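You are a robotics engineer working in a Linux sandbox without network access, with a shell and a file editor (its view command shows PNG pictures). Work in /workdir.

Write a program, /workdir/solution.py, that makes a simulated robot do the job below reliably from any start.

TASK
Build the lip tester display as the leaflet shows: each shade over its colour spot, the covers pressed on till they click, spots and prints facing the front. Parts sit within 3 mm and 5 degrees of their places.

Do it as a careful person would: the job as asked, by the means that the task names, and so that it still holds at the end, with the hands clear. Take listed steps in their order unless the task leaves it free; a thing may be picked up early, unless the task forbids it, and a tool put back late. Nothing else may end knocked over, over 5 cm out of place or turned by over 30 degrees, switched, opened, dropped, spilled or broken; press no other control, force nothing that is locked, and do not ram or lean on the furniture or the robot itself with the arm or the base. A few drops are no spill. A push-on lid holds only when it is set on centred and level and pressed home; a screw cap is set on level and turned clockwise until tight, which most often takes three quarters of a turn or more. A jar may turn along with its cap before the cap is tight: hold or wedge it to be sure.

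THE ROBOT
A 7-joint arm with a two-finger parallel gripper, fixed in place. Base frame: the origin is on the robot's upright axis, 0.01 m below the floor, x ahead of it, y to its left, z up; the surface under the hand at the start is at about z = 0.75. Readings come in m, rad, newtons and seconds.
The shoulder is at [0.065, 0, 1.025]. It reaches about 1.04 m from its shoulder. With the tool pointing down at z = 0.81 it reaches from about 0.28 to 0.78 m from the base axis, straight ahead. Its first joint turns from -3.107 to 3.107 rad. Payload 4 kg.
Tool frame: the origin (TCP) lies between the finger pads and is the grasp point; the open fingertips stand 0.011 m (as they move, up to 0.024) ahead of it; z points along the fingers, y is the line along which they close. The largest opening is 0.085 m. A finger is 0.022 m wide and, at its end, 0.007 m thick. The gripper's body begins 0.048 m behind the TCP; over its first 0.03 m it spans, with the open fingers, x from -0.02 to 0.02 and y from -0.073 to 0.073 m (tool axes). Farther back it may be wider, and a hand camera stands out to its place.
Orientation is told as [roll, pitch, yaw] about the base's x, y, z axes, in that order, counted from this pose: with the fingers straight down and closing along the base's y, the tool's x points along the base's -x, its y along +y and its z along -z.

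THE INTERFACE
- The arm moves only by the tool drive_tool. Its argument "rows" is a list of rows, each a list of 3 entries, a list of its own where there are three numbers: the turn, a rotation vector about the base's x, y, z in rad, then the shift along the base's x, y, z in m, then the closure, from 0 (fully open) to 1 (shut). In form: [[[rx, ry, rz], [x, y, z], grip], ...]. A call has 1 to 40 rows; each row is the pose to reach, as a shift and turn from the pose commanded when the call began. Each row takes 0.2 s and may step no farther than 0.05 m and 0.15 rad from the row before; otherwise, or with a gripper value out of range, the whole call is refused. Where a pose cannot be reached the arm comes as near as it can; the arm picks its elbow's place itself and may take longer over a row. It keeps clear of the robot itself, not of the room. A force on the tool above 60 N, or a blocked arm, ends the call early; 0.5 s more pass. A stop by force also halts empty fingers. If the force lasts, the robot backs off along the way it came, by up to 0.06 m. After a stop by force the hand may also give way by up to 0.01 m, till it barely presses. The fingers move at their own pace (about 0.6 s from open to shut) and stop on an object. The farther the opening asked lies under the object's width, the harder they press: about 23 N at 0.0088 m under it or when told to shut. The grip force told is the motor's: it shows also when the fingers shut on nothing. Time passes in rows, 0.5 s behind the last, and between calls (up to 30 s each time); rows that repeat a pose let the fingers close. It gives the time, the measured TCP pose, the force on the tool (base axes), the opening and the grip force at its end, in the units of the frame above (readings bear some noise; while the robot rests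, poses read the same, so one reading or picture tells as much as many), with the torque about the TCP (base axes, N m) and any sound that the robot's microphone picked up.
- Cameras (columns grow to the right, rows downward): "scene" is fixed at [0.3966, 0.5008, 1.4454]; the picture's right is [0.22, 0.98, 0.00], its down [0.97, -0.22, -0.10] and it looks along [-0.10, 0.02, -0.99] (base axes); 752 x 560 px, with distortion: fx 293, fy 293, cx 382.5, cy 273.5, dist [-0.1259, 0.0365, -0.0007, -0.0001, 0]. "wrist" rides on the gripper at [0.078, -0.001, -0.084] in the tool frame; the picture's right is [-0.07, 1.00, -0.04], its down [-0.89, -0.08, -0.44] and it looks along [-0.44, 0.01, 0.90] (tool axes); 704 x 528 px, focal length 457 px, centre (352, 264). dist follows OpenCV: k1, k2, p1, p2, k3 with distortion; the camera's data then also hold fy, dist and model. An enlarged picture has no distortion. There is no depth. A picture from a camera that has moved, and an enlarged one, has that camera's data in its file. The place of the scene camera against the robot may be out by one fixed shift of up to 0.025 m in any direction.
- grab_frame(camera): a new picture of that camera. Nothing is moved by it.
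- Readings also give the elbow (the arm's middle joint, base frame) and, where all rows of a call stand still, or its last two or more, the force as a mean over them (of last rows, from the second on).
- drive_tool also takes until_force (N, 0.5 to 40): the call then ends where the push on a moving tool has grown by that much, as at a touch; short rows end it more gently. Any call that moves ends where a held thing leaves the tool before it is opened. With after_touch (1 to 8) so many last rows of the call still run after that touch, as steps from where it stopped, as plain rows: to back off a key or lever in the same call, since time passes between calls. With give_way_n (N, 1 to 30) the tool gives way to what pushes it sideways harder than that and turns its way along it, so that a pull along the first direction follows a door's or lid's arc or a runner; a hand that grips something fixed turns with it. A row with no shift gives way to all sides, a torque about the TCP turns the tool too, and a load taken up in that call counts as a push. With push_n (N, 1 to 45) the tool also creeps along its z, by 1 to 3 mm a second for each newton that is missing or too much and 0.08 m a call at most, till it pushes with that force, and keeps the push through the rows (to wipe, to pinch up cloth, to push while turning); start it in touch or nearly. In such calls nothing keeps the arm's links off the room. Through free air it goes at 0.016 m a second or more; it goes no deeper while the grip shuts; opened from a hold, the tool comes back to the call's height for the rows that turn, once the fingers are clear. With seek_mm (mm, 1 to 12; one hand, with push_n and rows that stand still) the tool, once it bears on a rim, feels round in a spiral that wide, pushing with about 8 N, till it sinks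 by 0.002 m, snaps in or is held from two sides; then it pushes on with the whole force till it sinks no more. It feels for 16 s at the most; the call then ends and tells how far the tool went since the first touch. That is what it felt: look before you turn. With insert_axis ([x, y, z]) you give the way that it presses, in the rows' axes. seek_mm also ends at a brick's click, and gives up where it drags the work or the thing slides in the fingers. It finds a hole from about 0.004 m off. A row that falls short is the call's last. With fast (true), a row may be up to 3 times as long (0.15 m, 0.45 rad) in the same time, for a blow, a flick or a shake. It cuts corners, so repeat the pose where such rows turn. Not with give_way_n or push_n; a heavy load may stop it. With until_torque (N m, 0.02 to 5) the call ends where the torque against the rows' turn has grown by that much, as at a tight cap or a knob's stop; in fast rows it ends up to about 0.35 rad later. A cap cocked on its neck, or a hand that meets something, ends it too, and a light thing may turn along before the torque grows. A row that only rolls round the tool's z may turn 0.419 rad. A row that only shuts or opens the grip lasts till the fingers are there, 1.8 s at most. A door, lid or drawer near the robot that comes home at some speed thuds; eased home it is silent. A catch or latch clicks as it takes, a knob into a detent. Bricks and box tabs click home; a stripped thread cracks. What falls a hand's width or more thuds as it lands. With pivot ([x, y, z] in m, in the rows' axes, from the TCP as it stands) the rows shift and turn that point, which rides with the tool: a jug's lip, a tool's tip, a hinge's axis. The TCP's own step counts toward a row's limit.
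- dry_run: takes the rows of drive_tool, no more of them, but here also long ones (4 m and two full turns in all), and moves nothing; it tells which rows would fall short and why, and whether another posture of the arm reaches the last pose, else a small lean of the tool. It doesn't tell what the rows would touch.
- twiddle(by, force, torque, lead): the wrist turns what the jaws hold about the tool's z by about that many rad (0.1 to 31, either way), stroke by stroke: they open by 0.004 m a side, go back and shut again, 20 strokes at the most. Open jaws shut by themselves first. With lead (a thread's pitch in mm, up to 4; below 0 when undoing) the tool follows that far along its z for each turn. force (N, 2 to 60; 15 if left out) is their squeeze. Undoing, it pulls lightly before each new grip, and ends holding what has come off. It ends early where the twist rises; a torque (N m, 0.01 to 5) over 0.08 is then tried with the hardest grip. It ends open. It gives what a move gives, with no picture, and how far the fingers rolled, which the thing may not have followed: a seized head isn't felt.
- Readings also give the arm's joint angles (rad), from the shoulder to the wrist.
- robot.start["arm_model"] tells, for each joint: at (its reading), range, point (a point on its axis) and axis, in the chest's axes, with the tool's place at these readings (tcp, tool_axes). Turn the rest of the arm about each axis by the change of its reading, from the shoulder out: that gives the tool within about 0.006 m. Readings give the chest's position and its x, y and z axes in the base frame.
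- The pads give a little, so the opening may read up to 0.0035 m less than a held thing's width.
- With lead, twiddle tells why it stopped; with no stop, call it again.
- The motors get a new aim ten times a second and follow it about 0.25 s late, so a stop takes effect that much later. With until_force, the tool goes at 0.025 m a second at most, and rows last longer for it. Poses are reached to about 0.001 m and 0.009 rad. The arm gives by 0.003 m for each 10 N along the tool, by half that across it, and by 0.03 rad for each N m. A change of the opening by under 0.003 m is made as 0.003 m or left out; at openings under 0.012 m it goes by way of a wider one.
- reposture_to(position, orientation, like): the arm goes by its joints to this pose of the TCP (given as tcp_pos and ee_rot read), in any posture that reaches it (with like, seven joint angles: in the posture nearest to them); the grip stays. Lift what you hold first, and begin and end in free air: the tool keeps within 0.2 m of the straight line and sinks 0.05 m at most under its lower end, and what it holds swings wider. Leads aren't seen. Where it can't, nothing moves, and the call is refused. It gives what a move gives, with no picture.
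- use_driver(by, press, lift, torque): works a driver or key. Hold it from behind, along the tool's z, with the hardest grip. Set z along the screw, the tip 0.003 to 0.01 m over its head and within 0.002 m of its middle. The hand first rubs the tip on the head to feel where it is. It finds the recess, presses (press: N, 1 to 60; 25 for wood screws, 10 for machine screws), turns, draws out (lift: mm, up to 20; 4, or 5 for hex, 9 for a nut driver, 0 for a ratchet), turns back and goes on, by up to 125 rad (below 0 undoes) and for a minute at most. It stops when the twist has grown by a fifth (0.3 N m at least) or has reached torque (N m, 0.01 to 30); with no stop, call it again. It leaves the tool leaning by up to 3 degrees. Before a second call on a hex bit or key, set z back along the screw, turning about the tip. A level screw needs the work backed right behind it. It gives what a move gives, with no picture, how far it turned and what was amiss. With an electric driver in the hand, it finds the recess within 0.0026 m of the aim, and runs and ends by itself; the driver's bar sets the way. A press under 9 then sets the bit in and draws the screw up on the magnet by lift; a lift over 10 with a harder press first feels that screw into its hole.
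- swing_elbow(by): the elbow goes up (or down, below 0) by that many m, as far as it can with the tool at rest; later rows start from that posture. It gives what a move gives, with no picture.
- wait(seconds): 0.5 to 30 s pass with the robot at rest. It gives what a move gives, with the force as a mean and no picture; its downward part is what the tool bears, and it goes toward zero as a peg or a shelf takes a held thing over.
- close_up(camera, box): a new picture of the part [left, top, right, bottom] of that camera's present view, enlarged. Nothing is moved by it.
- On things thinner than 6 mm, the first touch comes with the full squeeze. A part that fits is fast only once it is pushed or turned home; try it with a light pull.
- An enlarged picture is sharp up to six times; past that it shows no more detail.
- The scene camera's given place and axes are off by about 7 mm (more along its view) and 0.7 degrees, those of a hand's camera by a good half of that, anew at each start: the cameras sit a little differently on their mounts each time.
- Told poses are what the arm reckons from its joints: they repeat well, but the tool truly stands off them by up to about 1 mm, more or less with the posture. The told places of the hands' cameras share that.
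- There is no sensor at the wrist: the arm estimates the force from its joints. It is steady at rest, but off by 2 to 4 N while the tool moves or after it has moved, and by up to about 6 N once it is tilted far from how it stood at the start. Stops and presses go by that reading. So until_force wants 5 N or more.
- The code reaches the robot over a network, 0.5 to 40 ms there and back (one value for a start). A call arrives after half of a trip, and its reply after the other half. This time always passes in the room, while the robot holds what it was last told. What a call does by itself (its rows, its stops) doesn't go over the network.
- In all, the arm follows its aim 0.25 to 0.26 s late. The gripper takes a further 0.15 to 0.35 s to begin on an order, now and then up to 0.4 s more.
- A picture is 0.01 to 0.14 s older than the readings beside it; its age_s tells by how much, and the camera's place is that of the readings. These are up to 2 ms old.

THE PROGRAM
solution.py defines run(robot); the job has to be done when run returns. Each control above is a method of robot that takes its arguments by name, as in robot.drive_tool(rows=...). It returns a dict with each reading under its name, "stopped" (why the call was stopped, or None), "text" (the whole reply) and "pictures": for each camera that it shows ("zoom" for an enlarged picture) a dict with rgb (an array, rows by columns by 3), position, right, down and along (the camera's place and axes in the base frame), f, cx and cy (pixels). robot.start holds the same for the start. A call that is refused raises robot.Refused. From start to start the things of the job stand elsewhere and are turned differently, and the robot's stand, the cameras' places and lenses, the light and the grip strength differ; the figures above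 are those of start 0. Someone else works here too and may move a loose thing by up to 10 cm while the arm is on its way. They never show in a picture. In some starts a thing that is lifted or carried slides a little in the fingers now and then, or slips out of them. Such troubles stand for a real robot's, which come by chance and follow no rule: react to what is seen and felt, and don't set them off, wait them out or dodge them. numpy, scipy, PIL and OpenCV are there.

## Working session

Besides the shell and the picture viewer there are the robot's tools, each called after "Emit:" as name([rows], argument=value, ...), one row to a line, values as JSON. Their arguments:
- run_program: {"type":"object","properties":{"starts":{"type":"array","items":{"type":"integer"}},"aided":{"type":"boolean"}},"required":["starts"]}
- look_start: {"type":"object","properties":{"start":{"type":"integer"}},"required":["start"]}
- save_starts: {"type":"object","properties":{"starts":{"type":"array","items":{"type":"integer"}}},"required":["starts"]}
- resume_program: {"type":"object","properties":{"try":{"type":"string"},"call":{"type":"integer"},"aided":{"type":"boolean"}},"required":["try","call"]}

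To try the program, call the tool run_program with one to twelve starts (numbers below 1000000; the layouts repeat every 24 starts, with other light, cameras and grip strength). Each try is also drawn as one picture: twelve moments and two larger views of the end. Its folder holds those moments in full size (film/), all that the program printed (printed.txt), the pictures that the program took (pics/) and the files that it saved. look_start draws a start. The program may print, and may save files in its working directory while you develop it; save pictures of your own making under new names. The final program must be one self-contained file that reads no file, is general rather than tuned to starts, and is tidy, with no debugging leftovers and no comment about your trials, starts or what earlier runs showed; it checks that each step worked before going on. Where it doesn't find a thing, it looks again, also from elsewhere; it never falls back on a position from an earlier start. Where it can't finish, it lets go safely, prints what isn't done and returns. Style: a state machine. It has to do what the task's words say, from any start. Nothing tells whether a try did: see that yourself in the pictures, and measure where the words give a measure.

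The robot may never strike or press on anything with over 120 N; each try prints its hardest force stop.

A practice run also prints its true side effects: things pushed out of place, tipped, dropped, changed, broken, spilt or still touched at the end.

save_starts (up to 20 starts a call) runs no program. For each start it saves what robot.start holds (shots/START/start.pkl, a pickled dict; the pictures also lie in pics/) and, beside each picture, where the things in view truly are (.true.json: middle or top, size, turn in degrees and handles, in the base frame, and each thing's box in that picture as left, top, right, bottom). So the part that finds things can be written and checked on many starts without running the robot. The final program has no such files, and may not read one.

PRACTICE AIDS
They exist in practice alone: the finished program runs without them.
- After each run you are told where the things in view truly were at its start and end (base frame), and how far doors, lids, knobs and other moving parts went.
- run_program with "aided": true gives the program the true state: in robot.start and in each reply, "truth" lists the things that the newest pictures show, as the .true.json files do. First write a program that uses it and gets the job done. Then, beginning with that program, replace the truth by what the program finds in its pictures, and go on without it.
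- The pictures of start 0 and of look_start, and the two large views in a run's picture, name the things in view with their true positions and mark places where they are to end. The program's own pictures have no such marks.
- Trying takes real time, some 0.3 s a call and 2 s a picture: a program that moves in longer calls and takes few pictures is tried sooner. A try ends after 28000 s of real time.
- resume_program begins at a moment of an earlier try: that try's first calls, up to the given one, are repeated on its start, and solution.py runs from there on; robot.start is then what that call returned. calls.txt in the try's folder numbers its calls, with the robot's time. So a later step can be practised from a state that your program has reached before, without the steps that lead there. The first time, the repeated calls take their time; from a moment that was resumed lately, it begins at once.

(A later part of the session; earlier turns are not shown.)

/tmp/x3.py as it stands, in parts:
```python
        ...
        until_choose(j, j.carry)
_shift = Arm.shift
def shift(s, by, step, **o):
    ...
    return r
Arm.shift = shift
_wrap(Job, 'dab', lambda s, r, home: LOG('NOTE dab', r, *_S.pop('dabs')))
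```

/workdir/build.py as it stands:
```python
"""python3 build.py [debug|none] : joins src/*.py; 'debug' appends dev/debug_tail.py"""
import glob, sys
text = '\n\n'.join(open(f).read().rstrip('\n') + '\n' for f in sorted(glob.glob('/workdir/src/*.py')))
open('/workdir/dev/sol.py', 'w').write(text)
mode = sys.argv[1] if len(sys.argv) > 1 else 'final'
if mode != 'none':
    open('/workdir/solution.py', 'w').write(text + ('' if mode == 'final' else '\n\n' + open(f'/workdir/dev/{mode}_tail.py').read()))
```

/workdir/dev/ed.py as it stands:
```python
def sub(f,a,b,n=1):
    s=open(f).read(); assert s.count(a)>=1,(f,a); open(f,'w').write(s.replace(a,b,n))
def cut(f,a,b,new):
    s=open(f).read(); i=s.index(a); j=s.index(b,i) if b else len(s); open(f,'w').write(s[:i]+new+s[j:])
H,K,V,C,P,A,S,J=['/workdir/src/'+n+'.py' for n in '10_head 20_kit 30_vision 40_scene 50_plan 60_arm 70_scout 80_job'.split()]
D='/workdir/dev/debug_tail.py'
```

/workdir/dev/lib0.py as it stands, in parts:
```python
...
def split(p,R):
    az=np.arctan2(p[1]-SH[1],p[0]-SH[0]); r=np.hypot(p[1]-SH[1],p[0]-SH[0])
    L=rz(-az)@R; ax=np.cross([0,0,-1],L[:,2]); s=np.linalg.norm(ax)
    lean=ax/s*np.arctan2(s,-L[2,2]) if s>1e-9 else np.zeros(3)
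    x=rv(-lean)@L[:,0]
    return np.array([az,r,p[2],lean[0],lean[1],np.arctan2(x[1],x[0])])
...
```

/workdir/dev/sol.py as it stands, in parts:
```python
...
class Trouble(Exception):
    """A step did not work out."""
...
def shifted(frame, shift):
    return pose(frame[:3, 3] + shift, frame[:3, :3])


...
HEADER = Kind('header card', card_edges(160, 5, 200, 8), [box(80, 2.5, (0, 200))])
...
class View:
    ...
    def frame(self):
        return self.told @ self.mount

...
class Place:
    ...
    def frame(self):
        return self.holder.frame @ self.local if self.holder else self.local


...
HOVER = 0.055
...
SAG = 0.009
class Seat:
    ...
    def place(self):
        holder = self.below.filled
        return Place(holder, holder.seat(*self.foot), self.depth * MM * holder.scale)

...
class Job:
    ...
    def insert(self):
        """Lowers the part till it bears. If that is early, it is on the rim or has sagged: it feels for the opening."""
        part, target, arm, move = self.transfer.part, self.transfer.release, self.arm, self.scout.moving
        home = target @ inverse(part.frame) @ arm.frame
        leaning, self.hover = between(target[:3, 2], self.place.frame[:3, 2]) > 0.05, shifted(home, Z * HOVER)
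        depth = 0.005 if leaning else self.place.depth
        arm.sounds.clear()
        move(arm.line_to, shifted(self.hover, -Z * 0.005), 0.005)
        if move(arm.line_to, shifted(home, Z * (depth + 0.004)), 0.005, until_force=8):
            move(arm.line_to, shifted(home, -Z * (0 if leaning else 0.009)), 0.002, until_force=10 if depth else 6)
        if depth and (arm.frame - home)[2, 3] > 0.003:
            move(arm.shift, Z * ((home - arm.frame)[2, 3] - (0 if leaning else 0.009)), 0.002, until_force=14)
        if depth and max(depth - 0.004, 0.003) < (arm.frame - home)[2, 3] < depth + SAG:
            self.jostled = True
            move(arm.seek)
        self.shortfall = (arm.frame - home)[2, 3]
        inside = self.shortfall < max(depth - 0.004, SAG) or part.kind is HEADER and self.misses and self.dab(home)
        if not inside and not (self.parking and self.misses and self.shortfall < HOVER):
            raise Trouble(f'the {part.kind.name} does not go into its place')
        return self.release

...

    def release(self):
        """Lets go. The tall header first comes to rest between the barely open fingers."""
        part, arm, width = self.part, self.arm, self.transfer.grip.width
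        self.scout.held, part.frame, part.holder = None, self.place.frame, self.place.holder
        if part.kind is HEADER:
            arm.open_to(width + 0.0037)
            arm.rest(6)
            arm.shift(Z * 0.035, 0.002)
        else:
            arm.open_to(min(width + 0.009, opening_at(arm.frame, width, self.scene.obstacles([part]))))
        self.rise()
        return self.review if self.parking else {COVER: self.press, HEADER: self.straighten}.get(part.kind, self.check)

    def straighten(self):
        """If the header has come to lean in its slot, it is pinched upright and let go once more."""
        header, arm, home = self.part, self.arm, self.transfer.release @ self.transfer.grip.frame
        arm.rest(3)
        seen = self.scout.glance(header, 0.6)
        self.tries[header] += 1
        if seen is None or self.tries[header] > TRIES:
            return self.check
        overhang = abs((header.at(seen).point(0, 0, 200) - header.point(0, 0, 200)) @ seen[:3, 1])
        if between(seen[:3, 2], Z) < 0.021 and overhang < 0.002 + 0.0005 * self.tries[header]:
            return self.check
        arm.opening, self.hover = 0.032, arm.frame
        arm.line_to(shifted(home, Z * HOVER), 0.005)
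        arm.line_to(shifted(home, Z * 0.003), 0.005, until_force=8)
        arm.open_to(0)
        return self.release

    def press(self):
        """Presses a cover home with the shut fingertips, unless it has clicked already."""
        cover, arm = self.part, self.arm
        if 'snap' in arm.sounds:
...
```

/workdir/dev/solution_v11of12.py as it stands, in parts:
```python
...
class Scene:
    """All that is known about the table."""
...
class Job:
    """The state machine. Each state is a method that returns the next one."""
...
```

```bash
cd /workdir && grep -v "refit \(review\|follow\|confirm\|align\)" runs/058_start320/log.txt | cut -c1-190 | sed 's/ F \[.*//' | head -70
```

```text
 718 1304 CHOOSE header card (0, 67, 8)  cost 2.0 width 5 tilt 24 [ -5.8   0.  209.9] lean 0
 721 1318   in hand: belief err[-3.2  4.8  0.9] yaw 0.5 tilt 2  
 725 1326    seek [-0.6  0.9 14.8]
 726 1343    down [-2.4 -3.2 11.4]
 732 1360   refit straighten header card  1 0.60 d [-4.4 -3.  -0. ] err[-8.2  7.  -9.7] yaw -0.1 tilt 7
 736 1366   refit inspect header card  2 0.45 d [-4.6 -4.4  0.1] err[-8.5  5.6 -9.6] yaw -0.5 tilt 7
 736 1366 TROUBLE check the header card does not sit in its place -> recover tcp [ 383.3  512.5 1047.4] gap 10.0
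 742 1373   look_over 3 [('ader card', [485, 439, 865], -54.0, 7)]
 746 1379   refit inspect header card  2 0.71 d [-1.7  1.6  0. ] err[-5.4 11.7 -9.7] yaw 1.2 tilt 7
 750 1384   refit inspect header card  2 0.70 d [ 0.6  0.2 -0. ] err[-4.8 11.8 -9.7] yaw 1.6 tilt 7
 750 1384 NOTE not seated
 750 1384 NOTE VERDICT ['lipstick[-1.1  2.2 -0. ] y0 t0', 'lipstick[-0.8  2.3 -0. ] y0 t0', 'lipstick[-0.3  2.8 -0. ] y0 t0', 'price strip[-0.1  0.  -0.2] y0 t3', 'header card[ 9.7 -2.7  8.5
```

```bash
cd /workdir && python3 - <<'EOF'
import glob,re
n=0;D=[]
for f in sorted(glob.glob('runs/0*/log.txt')):
    if int(f[5:8])<25: continue
    on=False; rec=[]
    for l in open(f):
        if 'CHOOSE' in l: on='header' in l and 'parking' not in l; rec=[]
        if not on: continue
        if 'in hand' in l: rec=[l[10:].strip().replace('in hand: belief ','')]
        elif ' seek ' in l: rec.append(l[10:].strip())
        elif ' down ' in l:
            z=float(re.findall(r'-?\d+\.\d*',l.split(' F ')[0])[-1]); n+=1
            if len(rec)>1 or z>3: print(f[5:17],*rec,'down',z)
            else: D.append(z)
print(n,min(D),max(D))
EOF
```

```text
031_start68/ err[-1.4 -0.7  0.4] yaw 0.1 tilt 0 seek [-0.3  0.2 13.2] down 0.7
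043_start57/ err[ 1.7  0.6 -0.2] yaw -0.3 tilt 0 seek [ 1.1  0.7 15.8] down -0.2
044_start144 err[-0.2  0.3  0.1] yaw -0.7 tilt 0 seek [ 0.5  0.5 17.3] down 0.4
044_start147 err[-0.3 -0.5 -0.3] yaw -0.5 tilt 0 seek [ 1.2 -0.3 14. ] down 0.8
045_start146 err[-0.9  1.   4.2] yaw 0.0 tilt 1 down 4.6
047_start210 err[ 1.1 -3.2  0.6] yaw -0.2 tilt 0 seek [ 0.8 -1.1 14.8] down 9.1
054_start320 err[ 1.6 -3.7 20.3] yaw -0.6 tilt 2 down 34.6
054_start320 err[ 2.9 -4.  19.9] yaw 0.0 tilt 2 down 34.5
054_start320 err[-3.4  3.9 20.3] yaw -0.1 tilt 2 down 45.5
056_start320 err[ 6.2 -8.7 11. ] yaw 0.2 tilt 6 seek [ 0.7 -0.3 21.5] down 21.1
056_start320 err[ 6.7 -8.7 10.6] yaw 0.2 tilt 7 seek [ 0.1  1.  21.3] down 22.2
056_start320 err[-7.4  9.4 11.3] yaw 0.2 tilt 7 seek [-2.7  2.4 22.6] down 23.9
058_start320 err[-3.2  4.8  0.9] yaw 0.5 tilt 2 seek [-0.6  0.9 14.8] down 11.4
63 -0.9 2.8
```

```bash
cd /workdir/dev && cat > /tmp/e.py <<'EOF'
from ed import *
cut(J, "        inside = self.shortfall < max(depth", "    def release(self):", '''        if part.kind is HEADER:
            inside = self.shortfall < 0.005 or self.dab(home)
        else:
            inside = self.shortfall < max(depth - 0.004, SAG)
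        if not inside and not (self.parking and self.misses and self.shortfall < HOVER):
            raise Trouble(f'the {part.kind.name} does not go into its place')
        return self.release

    def dab(self, home):
        """Dabs a card that hangs low or askew in the fingers down along its slot. True if it has sunk in."""
        arm, move, depth = self.arm, self.scout.moving, self.place.depth
        lift, heights = Z * min(self.shortfall + depth + 0.003, HOVER), {}

        def height_at(offset):
            spot = shifted(home, self.place.frame[:3, 0] * offset)
            move(arm.shift, lift + Z * (spot - arm.frame)[2, 3], 0.005)
            move(arm.line_to, shifted(spot, lift), 0.004)
            move(arm.line_to, shifted(spot, -Z * 0.009), 0.003, until_force=10)
            return (arm.frame - home)[2, 3]

        for offset in sorted(np.arange(-10, 11) * 0.003, key=abs):
            heights[offset] = height_at(offset)
            deepest = min(heights, key=lambda other: heights[other] + 0.2 * abs(other - offset))
            sunk = max(depth, *heights.values()) - 0.6 * depth
            if heights[deepest] < sunk:
                return deepest == offset or height_at(deepest) < sunk
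        return False

''')
EOF
PYTHONPATH=$PYTHONPATH:. python3 /tmp/e.py && cd .. && python3 resume.py 054_start320 716 /tmp/x3.py
```

```text
resume 054_start320 716
```

Emit:
resume_program(try="054_start320", call=724, aided=true)

```text
start 320: the program ran to its end; ended at 1386 s after 43 calls; force stops 0; side effects: lb header is still touched; picture: runs/059_start320/film.png
truly, at the start (base frame, m): display base middle [0.423, 0.406, 0.753], turned -54.0 degrees; stepped side panel middle [0.354, 0.673, 0.793], turned -139.0 degrees; stepped side panel middle [0.322, 0.645, 0.793], turned -139.0 degrees; lipstick bar middle [0.263, 0.33, 0.749], turned 130.0 degrees; gloss bar middle [0.146, 0.573, 0.749], turned 103.0 degrees; header card middle [0.384, 0.699, 0.853], turned 131.0 degrees; price strip middle [0.292, 0.619, 0.766], turned -49.0 degrees; matt lipstick middle [0.368, 0.142, 0.776], turned -160.0 degrees; matt lipstick middle [0.47, 0.575, 0.776], turned 103.0 degrees; matt lipstick middle [0.4, 0.207, 0.776], turned 9.0 degrees; matt lipstick middle [0.513, 0.527, 0.776], turned 56.0 degrees; sealed lip gloss middle [0.669, 0.193, 0.789], turned -29.0 degrees; sealed lip gloss middle [0.639, 0.228, 0.789], turned 92.0 degrees; sealed lip gloss middle [0.61, 0.262, 0.789], turned 147.0 degrees; sealed lip gloss middle [0.58, 0.296, 0.789], turned -120.0 degrees; wand cup middle [0.569, 0.505, 0.774], turned -26.0 degrees
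truly, at the end (base frame, m): display base middle [0.423, 0.406, 0.753], turned -54.0 degrees; stepped side panel middle [0.493, 0.33, 0.796], turned -54.0 degrees; stepped side panel middle [0.372, 0.495, 0.796], turned -54.0 degrees; lipstick bar middle [0.411, 0.398, 0.797], turned -54.0 degrees; gloss bar middle [0.451, 0.427, 0.84], turned -54.0 degrees; header card middle [0.479, 0.451, 0.859], turned -54.0 degrees; price strip middle [0.344, 0.402, 0.769], turned -54.0 degrees; matt lipstick middle [0.373, 0.451, 0.829], turned -132.0 degrees; matt lipstick middle [0.398, 0.416, 0.829], turned 122.0 degrees; matt lipstick middle [0.424, 0.381, 0.829], turned 38.0 degrees; matt lipstick middle [0.45, 0.346, 0.829], turned 93.0 degrees; sealed lip gloss middle [0.413, 0.479, 0.88], turned 7.0 degrees; sealed lip gloss middle [0.438, 0.445, 0.88], turned 159.0 degrees; sealed lip gloss middle [0.464, 0.41, 0.88], turned -162.0 degrees; sealed lip gloss middle [0.489, 0.375, 0.88], turned -69.0 degrees; wand cup middle [0.415, 0.317, 0.782], turned -41.0 degrees
tion.py", line 2535, in insert
    try: return _insert(s)
                ~~~~~~~^^^
  File "solution.py", line 2304, in insert
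    inside = self.shortfall < 0.005 or self.dab(home)
                                       ~~~~~~~~^^^^^^
  File "solution.py", line 2507, in g
    r = f(self, *a, **k); after(self, r, *a, **k); return r
                          ~~~~~^^^^^^^^^^^^^^^^^^
  File "solution.py", line 2630, in <lambda>
    _wrap(Job, 'dab', lambda s, r, home: LOG('NOTE dab', r, *_S.pop('dabs')))
                                                             ~~~~~~^^^^^^^^
KeyError: 'dabs'
```

```bash
cd /workdir && grep -v "refit \(review\|follow\|confirm\|align\)" runs/059_start320/log.txt | cut -c1-190 | sed 's/ F \[.*//' | head -70
```

```text
 718 1304 CHOOSE header card (0, 67, 8)  cost 2.0 width 5 tilt 24 [ -5.8   0.  209.9] lean 0
 721 1318   in hand: belief err[-1.5  1.1 -0.1] yaw -0.5 tilt 0  
 724 1325    down [-1.1  1.2  0.7]
 730 1341   refit straighten header card  1 0.87 d [-1.4 -2.   0. ] err[-1.3 -1.  -0.6] yaw 0.2 tilt 0
 731 1341   refit check header card  1 0.87 d [-1.7 -2.2  0. ] err[-1.5 -1.1 -0.6] yaw 0.2 tilt 0
 731 1341 NOTE CASE 0.019 0.035
 737 1349   in hand: belief err[-2.1  4.  17.8] yaw 0.3 tilt 2  
 758 1386    down [-4.4  7.  21.5]
 758 1386 Traceback (most recent call last):
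  File "solution.py", line 2602, in run
    try: experiment(restored(robot))
         ~~~~~~~~~~^^^^^^^^^^^^^^^^^
  File "solution.py", line 2623, in experiment
    until_choose(j, j.carry)
    ~~~~~~~~~~~~^^^^^^^^^^^^
  File "solution.py", line 2607, in until_choose
    try: state = state()
                 ~~~~~^^
  File "solution.py", line 2535, in insert
    try: return _insert(s)
                ~~~~~~~^^^
  File "solution.py", line 2304, in insert
    inside = self.shortfall < 0.005 or self.dab(home)
                                       ~~~~~~~~^^^^^^
  File "solution.py", line 2507, in g
    r = f(self, *a, **k); after(self, r, *a, **k); return r
                          ~~~~~^^^^^^^^^^^^^^^^^^
  File "solution.py", line 2630, in <lambda>
    _wrap(Job, 'dab', lambda s, r, home: LOG('NOTE dab', r, *_S.pop('dabs')))
                                                             ~~~~~~^^^^^^^^
KeyError: 'dabs'

 758 1386 NOTE VERDICT ['lipstick[-1.1  2.2 -0. ] y0 t0', 'lipstick[-0.8  2.3 -0. ] y0 t0', 'lipstick[-0.3  2.8 -0. ] y0 t0', 'price strip[-0.1  0.  -0.2] y0 t3', 'header card[-3.5 -0.5  2.5
```

```bash
cd /workdir && sed -i 's/_shift = Arm.shift/_shift = Arm.line_to/; s/^Arm.shift = shift/Arm.line_to = shift/; s/if o.get(.until_force.) == 10:/if o.get("until_force") == 10 and step == 0.003:/' /tmp/x3.py && python3 resume.py 054_start320 716 /tmp/x3.py
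```

```text
resume 054_start320 716
```

Emit:
resume_program(try="054_start320", call=724, aided=true)

```text
start 320: the program ran to its end; ended at 2196 s after 418 calls; force stops 0; side effects: none; picture: runs/060_start320/film.png
truly, at the start (base frame, m): display base middle [0.423, 0.406, 0.753], turned -54.0 degrees; stepped side panel middle [0.354, 0.673, 0.793], turned -139.0 degrees; stepped side panel middle [0.322, 0.645, 0.793], turned -139.0 degrees; lipstick bar middle [0.263, 0.33, 0.749], turned 130.0 degrees; gloss bar middle [0.146, 0.573, 0.749], turned 103.0 degrees; header card middle [0.384, 0.699, 0.853], turned 131.0 degrees; price strip middle [0.292, 0.619, 0.766], turned -49.0 degrees; matt lipstick middle [0.368, 0.142, 0.776], turned -160.0 degrees; matt lipstick middle [0.47, 0.575, 0.776], turned 103.0 degrees; matt lipstick middle [0.4, 0.207, 0.776], turned 9.0 degrees; matt lipstick middle [0.513, 0.527, 0.776], turned 56.0 degrees; sealed lip gloss middle [0.669, 0.193, 0.789], turned -29.0 degrees; sealed lip gloss middle [0.639, 0.228, 0.789], turned 92.0 degrees; sealed lip gloss middle [0.61, 0.262, 0.789], turned 147.0 degrees; sealed lip gloss middle [0.58, 0.296, 0.789], turned -120.0 degrees; wand cup middle [0.569, 0.505, 0.774], turned -26.0 degrees
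truly, at the end (base frame, m): display base middle [0.423, 0.406, 0.753], turned -54.0 degrees; stepped side panel middle [0.493, 0.33, 0.796], turned -54.0 degrees; stepped side panel middle [0.372, 0.495, 0.796], turned -54.0 degrees; lipstick bar middle [0.411, 0.398, 0.797], turned -54.0 degrees; gloss bar middle [0.451, 0.427, 0.84], turned -54.0 degrees; header card middle [0.481, 0.448, 0.856], turned -54.0 degrees; price strip middle [0.345, 0.402, 0.769], turned -54.0 degrees; matt lipstick middle [0.373, 0.451, 0.829], turned -132.0 degrees; matt lipstick middle [0.398, 0.416, 0.829], turned 122.0 degrees; matt lipstick middle [0.424, 0.381, 0.829], turned 38.0 degrees; matt lipstick middle [0.45, 0.346, 0.829], turned 93.0 degrees; sealed lip gloss middle [0.413, 0.479, 0.88], turned 7.0 degrees; sealed lip gloss middle [0.438, 0.445, 0.88], turned 159.0 degrees; sealed lip gloss middle [0.464, 0.41, 0.88], turned -162.0 degrees; sealed lip gloss middle [0.489, 0.375, 0.88], turned -69.0 degrees; wand cup middle [0.415, 0.317, 0.782], turned -41.0 degrees
insert: the header card does not go into its place
insert: the header card does not go into its place
```

```bash
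cd /workdir && grep -v "refit \(review\|follow\|confirm\|align\|check\)" runs/060_start320/log.txt | cut -c1-190 | sed 's/ F \[.*//' | head -70
```

```text
 718 1304 CHOOSE header card (0, 67, 8)  cost 2.0 width 5 tilt 24 [ -5.8   0.  209.9] lean 0
 721 1318   in hand: belief err[-1.6  1.8  6.3] yaw 0.0 tilt 0  
 725 1325    seek [-0.8  1.6 23.3]
 783 1456 NOTE dab True 0:18 -3:17 2:18 -6:17 5:18 -9:16 9:18 -13:16 12:19 -16:16 15:19 -18:15 17:19 -20:15 20:19 -22:16 24:19 -26:32 -23:16
 783 1456    down [-14.   18.4  15.7]
 789 1472   refit straighten header card  1 0.79 d [-3.9 -3.   0. ] err[ 0.2  0.  -0.6] yaw 0.5 tilt 2
 792 1477 NOTE again
 798 1494   refit straighten header card  1 0.75 d [-2.  -1.3  0.1] err[ 0.1  0.7 -0.6] yaw 0.5 tilt 1
 801 1499 NOTE again
 807 1516   refit straighten header card  1 0.85 d [-0.2 -0.3  0.1] err[-0.1 -0.3 -0.6] yaw 0.4 tilt 0
 811 1522   refit inspect header card  2 0.88 d [-0.3 -0.4  0.1] err[-0.2 -0.4 -0.6] yaw 0.3 tilt 0
 811 1522 NOTE CASE 0.019 0.035
 817 1532   in hand: belief err[-1.3  3.7 18.4] yaw -0.0 tilt 3  
 850 1595 NOTE dab False -1:32 -3:32 3:32 -7:31 5:32 -8:23 8:32 -11:27 12:35 -9:27
 850 1595    down [-4.6  7.3 26.6]
 850 1595 TROUBLE insert the header card does not go into its place -> recover tcp [473.1 460.9 984. ] gap 5.3
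 853 1597   in hand: belief err[-2.7  4.4 21.4] yaw 0.4 tilt 3  
 880 1645 NOTE dab True 0:35 -4:35 2:35 -7:34 6:44 -10:34 8:35 -12:28
 880 1645    down [-7.2 10.  27.7]
 886 1661   refit straighten header card  1 0.87 d [-0.6 -0.5  0. ] err[-0.4 -0.4 -0.6] yaw 0.3 tilt 0
 890 1668   refit inspect header card  2 0.90 d [-0.2 -0.2  0.1] err[-0.  -0.2 -0.6] yaw 0.2 tilt 0
 890 1668 NOTE CASE 0.018 0.0
 896 1678   in hand: belief err[-0.9 -0.  16.1] yaw 0.1 tilt 0  
 900 1684    seek [ 0.3 -0.1 17.6]
 910 1715 NOTE dab False -1:17 -2:33 1:33
 910 1715    down [ 0.8 -0.4 33.1]
 910 1715 TROUBLE insert the header card does not go into its place -> recover tcp [478.8 453.1 990.5] gap 5.6
 913 1717   in hand: belief err[ 0.6 -1.6 16.2] yaw 0.0 tilt 1  
 931 1748 NOTE dab True 1:31 -3:31 3:31 -5:31 6:20
 931 1748    down [ 3.6 -4.6 19.9]
 937 1765   refit straighten header card  1 0.88 d [-3.9 -2.8  0.1] err[ 0.3  0.3 -0.6] yaw 0.4 tilt 2
 940 1770 NOTE again
 946 1786   refit straighten header card  1 0.91 d [-0.2 -0.3  0. ] err[-0.1 -0.3 -0.6] yaw 0.4 tilt 0
 950 1793   refit inspect header card  2 0.87 d [-0.2 -0.4  0.1] err[-0.1 -0.3 -0.6] yaw 0.2 tilt 0
 950 1793 NOTE CASE 0.011 -0.07
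 956 1803   in hand: belief err[ 4.4 -4.7 10.4] yaw 0.1 tilt 4  
 960 1809    seek [ 1.4 -0.4 21.4]
1021 1946 NOTE dab True 1:19 -2:20 4:19 -5:20 6:19 -9:20 9:19 -12:21 11:19 -14:21 15:19 -17:22 18:19 -20:22 21:19 -22:22 23:20 -26:22 26:36 23:20
1021 1946    down [ 13.7 -18.8  19.7]
1027 1962   refit straighten header card  1 0.90 d [-3.7 -2.9  0.1] err[-0.6  0.2 -0.6] yaw 0.4 tilt 2
1030 1967 NOTE again
1036 1984   refit straighten header card  1 0.82 d [-0.1 -0.9  0. ] err[ 0.1  0.1 -0.6] yaw 0.4 tilt 0
1040 1990   refit inspect header card  2 0.89 d [-0.1 -0.8  0.1] err[ 0.   0.2 -0.5] yaw 0.4 tilt 0
1040 1990 NOTE CASE 0.011 0.12
1046 2000   in hand: belief err[-7.3  9.1 10.1] yaw 0.4 tilt 7  
1050 2006    seek [ 0.3 -0.1 20. ]
1114 2151 NOTE dab True 1:20 -2:20 3:20 -5:20 6:21 -8:20 8:20 -11:20 11:20 -14:20 15:21 -17:20 18:22 -20:19 20:22 -24:20 24:22 -26:20 27:23 -29:37 -24:20
1114 2151    down [-13.9  19.2  19.8]
1120 2167   refit straighten header card  1 0.88 d [3.2 1.8 0.1] err[ 0.3 -0.2 -0.6] yaw 0.2 tilt 2
1123 2172 NOTE again
1129 2189   refit straighten header card  1 0.84 d [-0.1 -0.4  0. ] err[ 0.   0.7 -0.6] yaw 0.4 tilt 0
1133 2195   refit inspect header card  2 0.84 d [ 0.  -0.6  0.1] err[ 0.1  0.4 -0.6] yaw 0.3 tilt 0
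1133 2195 NOTE VERDICT ['lipstick[-1.1  2.2 -0. ] y0 t0', 'lipstick[-0.8  2.3 -0. ] y0 t0', 'lipstick[-0.3  2.8 -0. ] y0 t0']
```

```bash
cd /workdir/dev && cat > /tmp/e.py <<'EOF'
from ed import *
sub(J, '''            if heights[deepest] < sunk:
                return deepest == offset or height_at(deepest) < sunk
''', '''            if heights[deepest] < sunk and deepest != offset:
                heights[deepest] = height_at(deepest)
            if heights[deepest] < sunk:
                return True
''')
sub(J, "shifted(spot, -Z * 0.009), 0.003, until_force=10)", "shifted(spot, -Z * 0.009), 0.003, until_force=8)")
EOF
PYTHONPATH=$PYTHONPATH:. python3 /tmp/e.py && cd .. && python3 resume.py 054_start320 716 /tmp/x3.py
```

```text
resume 054_start320 716
```

Emit:
resume_program(try="054_start320", call=724, aided=true)

```text
start 320: the program ran to its end; ended at 1415 s after 58 calls; force stops 0; side effects: lb header is still touched; picture: runs/061_start320/film.png
truly, at the start (base frame, m): display base middle [0.423, 0.406, 0.753], turned -54.0 degrees; stepped side panel middle [0.354, 0.673, 0.793], turned -139.0 degrees; stepped side panel middle [0.322, 0.645, 0.793], turned -139.0 degrees; lipstick bar middle [0.263, 0.33, 0.749], turned 130.0 degrees; gloss bar middle [0.146, 0.573, 0.749], turned 103.0 degrees; header card middle [0.384, 0.699, 0.853], turned 131.0 degrees; price strip middle [0.292, 0.619, 0.766], turned -49.0 degrees; matt lipstick middle [0.368, 0.142, 0.776], turned -160.0 degrees; matt lipstick middle [0.47, 0.575, 0.776], turned 103.0 degrees; matt lipstick middle [0.4, 0.207, 0.776], turned 9.0 degrees; matt lipstick middle [0.513, 0.527, 0.776], turned 56.0 degrees; sealed lip gloss middle [0.669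, 0.193, 0.789], turned -29.0 degrees; sealed lip gloss middle [0.639, 0.228, 0.789], turned 92.0 degrees; sealed lip gloss middle [0.61, 0.262, 0.789], turned 147.0 degrees; sealed lip gloss middle [0.58, 0.296, 0.789], turned -120.0 degrees; wand cup middle [0.569, 0.505, 0.774], turned -26.0 degrees
truly, at the end (base frame, m): display base middle [0.423, 0.406, 0.753], turned -54.0 degrees; stepped side panel middle [0.493, 0.33, 0.796], turned -54.0 degrees; stepped side panel middle [0.372, 0.495, 0.796], turned -54.0 degrees; lipstick bar middle [0.411, 0.398, 0.797], turned -54.0 degrees; gloss bar middle [0.451, 0.427, 0.84], turned -54.0 degrees; header card middle [0.478, 0.453, 0.86], turned -54.0 degrees; price strip middle [0.344, 0.402, 0.769], turned -54.0 degrees; matt lipstick middle [0.373, 0.451, 0.829], turned -132.0 degrees; matt lipstick middle [0.398, 0.416, 0.829], turned 122.0 degrees; matt lipstick middle [0.424, 0.381, 0.829], turned 38.0 degrees; matt lipstick middle [0.45, 0.346, 0.829], turned 93.0 degrees; sealed lip gloss middle [0.413, 0.479, 0.88], turned 7.0 degrees; sealed lip gloss middle [0.438, 0.445, 0.88], turned 159.0 degrees; sealed lip gloss middle [0.464, 0.41, 0.88], turned -162.0 degrees; sealed lip gloss middle [0.489, 0.375, 0.88], turned -69.0 degrees; wand cup middle [0.415, 0.317, 0.782], turned -41.0 degrees
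tion.py", line 2537, in insert
    try: return _insert(s)
                ~~~~~~~^^^
  File "solution.py", line 2304, in insert
    inside = self.shortfall < 0.005 or self.dab(home)
                                       ~~~~~~~~^^^^^^
  File "solution.py", line 2509, in g
    r = f(self, *a, **k); after(self, r, *a, **k); return r
                          ~~~~~^^^^^^^^^^^^^^^^^^
  File "solution.py", line 2632, in <lambda>
    _wrap(Job, 'dab', lambda s, r, home: LOG('NOTE dab', r, *_S.pop('dabs')))
                                                             ~~~~~~^^^^^^^^
KeyError: 'dabs'
```

```bash
cd /workdir && grep "NOTE\|TROUBLE\|in hand\|Error" runs/061_start320/log.txt | cut -c1-170; python3 build.py && awk 'length>120' solution.py | wc -l && python3 -m py_compile solution.py && md5sum solution.py && tail -3 solution.py
```

```text
 721 1318   in hand: belief err[-0.9  1.4 -0.2] yaw 0.1 tilt 0  
 731 1341 NOTE CASE 0.019 0.035
 737 1348   in hand: belief err[-2.9  3.6 17.7] yaw 0.0 tilt 2  
    _wrap(Job, 'dab', lambda s, r, home: LOG('NOTE dab', r, *_S.pop('dabs')))
KeyError: 'dabs'
 773 1414 NOTE VERDICT ['lipstick[-1.1  2.2 -0. ] y0 t0', 'lipstick[-0.8  2.3 -0. ] y0 t0', 'lipstick[-0.3  2.8 -0. ] y0 t0', 'price strip[-0.1  0.  -0.2] y0 t3', 'header
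0
038d765233d97492e22220ddfeaa6c34  solution.py

def run(robot):
    Job(robot).run()
```

```bash
cd /workdir && python3 build.py && md5sum solution.py && wc solution.py && ls && ls runs | tail -5 && ls src dev
```

```text
038d765233d97492e22220ddfeaa6c34  solution.py
  2479  15020 124216 solution.py
__pycache__
build.py
dev
pics
resume.py
runs
shots
solution.py
src
start0
057_start320
058_start320
059_start320
060_start320
061_start320
dev:
__pycache__
a.py
at.py
big.pkl
cases.py
col.py
data.py
debug_tail.py
drop.py
drops.py
e1.py
e2.py
e3.py
e9.py
ed.py
ends.txt
exp0.py
lib0.py
lost.py
lyc.py
meas.py
meas2.py
mkdrop.sh
mont.py
mt18.npy
pics.py
raw.py
sol.py
solution_v11of12.py
solution_v14of14.py
st.py
stats.py
sum.py
sw.py
t1.py
t10.py
t11.py
t12.py
t13.py
t14.py
t15.py
t16.py
t17.py
t18.py
t19.py
t2.py
t20.py
t21.py
t22.py
t23.py
t3.py
t30.py
t31.py
t32.py
t33.py
t34.py
t35.py
t36.py
t37.py
t38.py
t39.py
t4.py
t40.py
t41.py
t42.py
t43.py
t44.py
t45.py
t46.py
t47.py
t48.py
t49.py
t5.py
t6.py
t7.py
t8.py
t9.py
vis0.py
x1_tail.py

src:
10_head.py
20_kit.py
30_vision.py
40_scene.py
50_plan.py
60_arm.py
70_scout.py
80_job.py
```

```bash
cd /workdir && ls /tmp/x3.py && sed -i 's/== 10 and step/== 8 and step/' /tmp/x3.py; cat /tmp/x3.py; python3 resume.py 054_start320 716 /tmp/x3.py; grep -n "def dab" -A45 src/80_job.py
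```

```text
/tmp/x3.py
def until_choose(j, state):
    while state and state != j.choose:
        try: state = state()
        except Trouble as t: state = j.after(t, state)
def experiment(j):
    j.choose(); t = j.transfer; part = t.part; arm = j.arm
    arm.opening = 0
    j.origin = j.scene.lift(part); j.scout.held, j.scout.held_gap, part.frame = part, arm.gap, arm.frame @ inverse(t.grip.frame)
    until_choose(j, j.carry)
    for sag, tilt in ((0.019, 0.035), (0.018, 0.0), (0.011, -0.07), (0.011, 0.12)):
        if not j.seat.part: LOG('NOTE not seated'); break
        LOG('NOTE CASE', sag, tilt); j.tries.clear(); j.misses = 0; j.seat.part = None; j.place, j.parking = j.seat.place, False
        home = j.place.frame @ t.grip.frame; pick = shifted(turned(home, home[:3, 1] * tilt, apply(home, Z * .018)), Z * sag)
        arm.opening = 0.032; j.scout.travel(shifted(pick, Z * 0.04)); arm.line_to(pick, .005); arm.open_to(0)
        j.origin = j.scene.lift(part); j.scout.held, j.scout.held_gap, part.frame = part, arm.gap, arm.frame @ inverse(t.grip.frame)
        j.hover = shifted(home, Z * HOVER)
        try: j.rise()
        except Trouble as e: LOG('NOTE', e); break
        until_choose(j, j.carry)
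_shift = Arm.line_to
def shift(s, by, step, **o):
    r = _shift(s, by, step, **o)
    if o.get("until_force") == 8 and step == 0.003: _S.setdefault('dabs', []).append('%.0f:%.0f' % ((s.frame - _S['home'])[:2, 3] @ [.588, -.809] * 1e3, (s.frame - _S['home'])[2, 3] * 1e3))
    return r
Arm.line_to = shift
_wrap(Job, 'dab', lambda s, r, home: LOG('NOTE dab', r, *_S.pop('dabs')))
resume 054_start320 716
400:    def dab(self, home):
401-        """Dabs a card that hangs low or askew in the fingers down along its slot. True if it has sunk in."""
402-        arm, move, depth = self.arm, self.scout.moving, self.place.depth
403-        lift, heights = Z * min(self.shortfall + depth + 0.003, HOVER), {}
404-
405-        def height_at(offset):
406-            spot = shifted(home, self.place.frame[:3, 0] * offset)
407-            move(arm.shift, lift + Z * (spot - arm.frame)[2, 3], 0.005)
408-            move(arm.line_to, shifted(spot, lift), 0.004)
409-            move(arm.line_to, shifted(spot, -Z * 0.009), 0.003, until_force=8)
410-            return (arm.frame - home)[2, 3]
411-
412-        for offset in sorted(np.arange(-10, 11) * 0.003, key=abs):
413-            heights[offset] = height_at(offset)
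414-            deepest = min(heights, key=lambda other: heights[other] + 0.2 * abs(other - offset))
415-            sunk = max(depth, *heights.values()) - 0.6 * depth
416-            if heights[deepest] < sunk and deepest != offset:
417-                heights[deepest] = height_at(deepest)
418-            if heights[deepest] < sunk:
419-                return True
420-        return False
421-
422-    def release(self):
423-        """Lets go. The tall header first comes to rest between the barely open fingers."""
424-        part, arm, width = self.part, self.arm, self.transfer.grip.width
425-        self.scout.held, part.frame, part.holder = None, self.place.frame, self.place.holder
426-        if part.kind is HEADER:
427-            arm.open_to(width + 0.0037)
428-            arm.rest(6)
429-            arm.shift(Z * 0.035, 0.002)
430-        else:
431-            arm.open_to(min(width + 0.009, opening_at(arm.frame, width, self.scene.obstacles([part]))))
432-        self.rise()
433-        return self.review if self.parking else {COVER: self.press, HEADER: self.straighten}.get(part.kind, self.check)
434-
435-    def straighten(self):
436-        """If the header has come to lean in its slot, it is pinched upright and let go once more."""
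437-        header, arm, home = self.part, self.arm, self.transfer.release @ self.transfer.grip.frame
438-        arm.rest(3)
439-        seen = self.scout.glance(header, 0.6)
440-        self.tries[header] += 1
441-        if seen is None or self.tries[header] > TRIES:
442-            return self.check
443-        overhang = abs((header.at(seen).point(0, 0, 200) - header.point(0, 0, 200)) @ seen[:3, 1])
444-        if between(seen[:3, 2], Z) < 0.021 and overhang < 0.002 + 0.0005 * self.tries[header]:
445-            return self.check
```

Emit:
resume_program(try="054_start320", call=724, aided=true)

```text
start 320: the program ran to its end; ended at 2131 s after 378 calls; force stops 0; side effects: none; picture: runs/062_start320/film.png
truly, at the start (base frame, m): display base middle [0.423, 0.406, 0.753], turned -54.0 degrees; stepped side panel middle [0.354, 0.673, 0.793], turned -139.0 degrees; stepped side panel middle [0.322, 0.645, 0.793], turned -139.0 degrees; lipstick bar middle [0.263, 0.33, 0.749], turned 130.0 degrees; gloss bar middle [0.146, 0.573, 0.749], turned 103.0 degrees; header card middle [0.384, 0.699, 0.853], turned 131.0 degrees; price strip middle [0.292, 0.619, 0.766], turned -49.0 degrees; matt lipstick middle [0.368, 0.142, 0.776], turned -160.0 degrees; matt lipstick middle [0.47, 0.575, 0.776], turned 103.0 degrees; matt lipstick middle [0.4, 0.207, 0.776], turned 9.0 degrees; matt lipstick middle [0.513, 0.527, 0.776], turned 56.0 degrees; sealed lip gloss middle [0.669, 0.193, 0.789], turned -29.0 degrees; sealed lip gloss middle [0.639, 0.228, 0.789], turned 92.0 degrees; sealed lip gloss middle [0.61, 0.262, 0.789], turned 147.0 degrees; sealed lip gloss middle [0.58, 0.296, 0.789], turned -120.0 degrees; wand cup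 middle [0.569, 0.505, 0.774], turned -26.0 degrees
truly, at the end (base frame, m): display base middle [0.423, 0.406, 0.753], turned -54.0 degrees; stepped side panel middle [0.493, 0.33, 0.796], turned -54.0 degrees; stepped side panel middle [0.372, 0.495, 0.796], turned -54.0 degrees; lipstick bar middle [0.411, 0.398, 0.797], turned -54.0 degrees; gloss bar middle [0.451, 0.427, 0.84], turned -54.0 degrees; header card middle [0.481, 0.448, 0.856], turned -54.0 degrees; price strip middle [0.344, 0.402, 0.769], turned -54.0 degrees; matt lipstick middle [0.373, 0.451, 0.829], turned -132.0 degrees; matt lipstick middle [0.398, 0.416, 0.829], turned 122.0 degrees; matt lipstick middle [0.424, 0.381, 0.829], turned 38.0 degrees; matt lipstick middle [0.45, 0.346, 0.829], turned 93.0 degrees; sealed lip gloss middle [0.413, 0.479, 0.88], turned 7.0 degrees; sealed lip gloss middle [0.438, 0.445, 0.88], turned 159.0 degrees; sealed lip gloss middle [0.464, 0.41, 0.88], turned -162.0 degrees; sealed lip gloss middle [0.489, 0.375, 0.88], turned -69.0 degrees; wand cup middle [0.415, 0.317, 0.782], turned -41.0 degrees
```

```bash
cd /workdir && grep -a NOTE runs/062_start320/log.txt | cut -c1-250; python3 build.py && md5sum solution.py
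```

```text
 731 1341 NOTE CASE 0.019 0.035
 758 1384 NOTE dab True 0:33 -3:32 3:33 -6:32 5:33 -8:22
 768 1407 NOTE CASE 0.018 0.0
 792 1448 NOTE dab True 0:33 -3:33 4:33 -5:33 6:19
 801 1470 NOTE again
 810 1491 NOTE again
 819 1513 NOTE again
 828 1535 NOTE again
 837 1557 NOTE again
 846 1578 NOTE again
 855 1600 NOTE again
 864 1621 NOTE again
 873 1643 NOTE again
 882 1665 NOTE again
 891 1686 NOTE again
 901 1709 NOTE CASE 0.011 -0.07
 978 1875 NOTE dab True -0:19 -2:19 2:18 -5:19 5:18 -8:19 8:18 -11:19 12:19 -14:20 14:18 -18:21 18:18 -21:21 20:19 -24:22 22:18 -26:21 25:19 -29:22 30:36 23:19
 987 1897 NOTE again
 996 1919 NOTE again
1006 1942 NOTE CASE 0.011 0.12
1074 2086 NOTE dab True 0:20 -3:20 3:20 -5:20 6:21 -9:20 8:20 -12:20 11:21 -14:20 15:22 -18:20 18:22 -20:20 20:22 -23:20 24:23 -27:37 -23:20
1083 2108 NOTE again
1093 2130 NOTE VERDICT ['lipstick[-1.1  2.2 -0. ] y0 t0', 'lipstick[-0.8  2.3 -0. ] y0 t0', 'lipstick[-0.3  2.8 -0. ] y0 t0', 'price strip[-0.1  0.  -0.2] y0 t3']
038d765233d97492e22220ddfeaa6c34  solution.py
```

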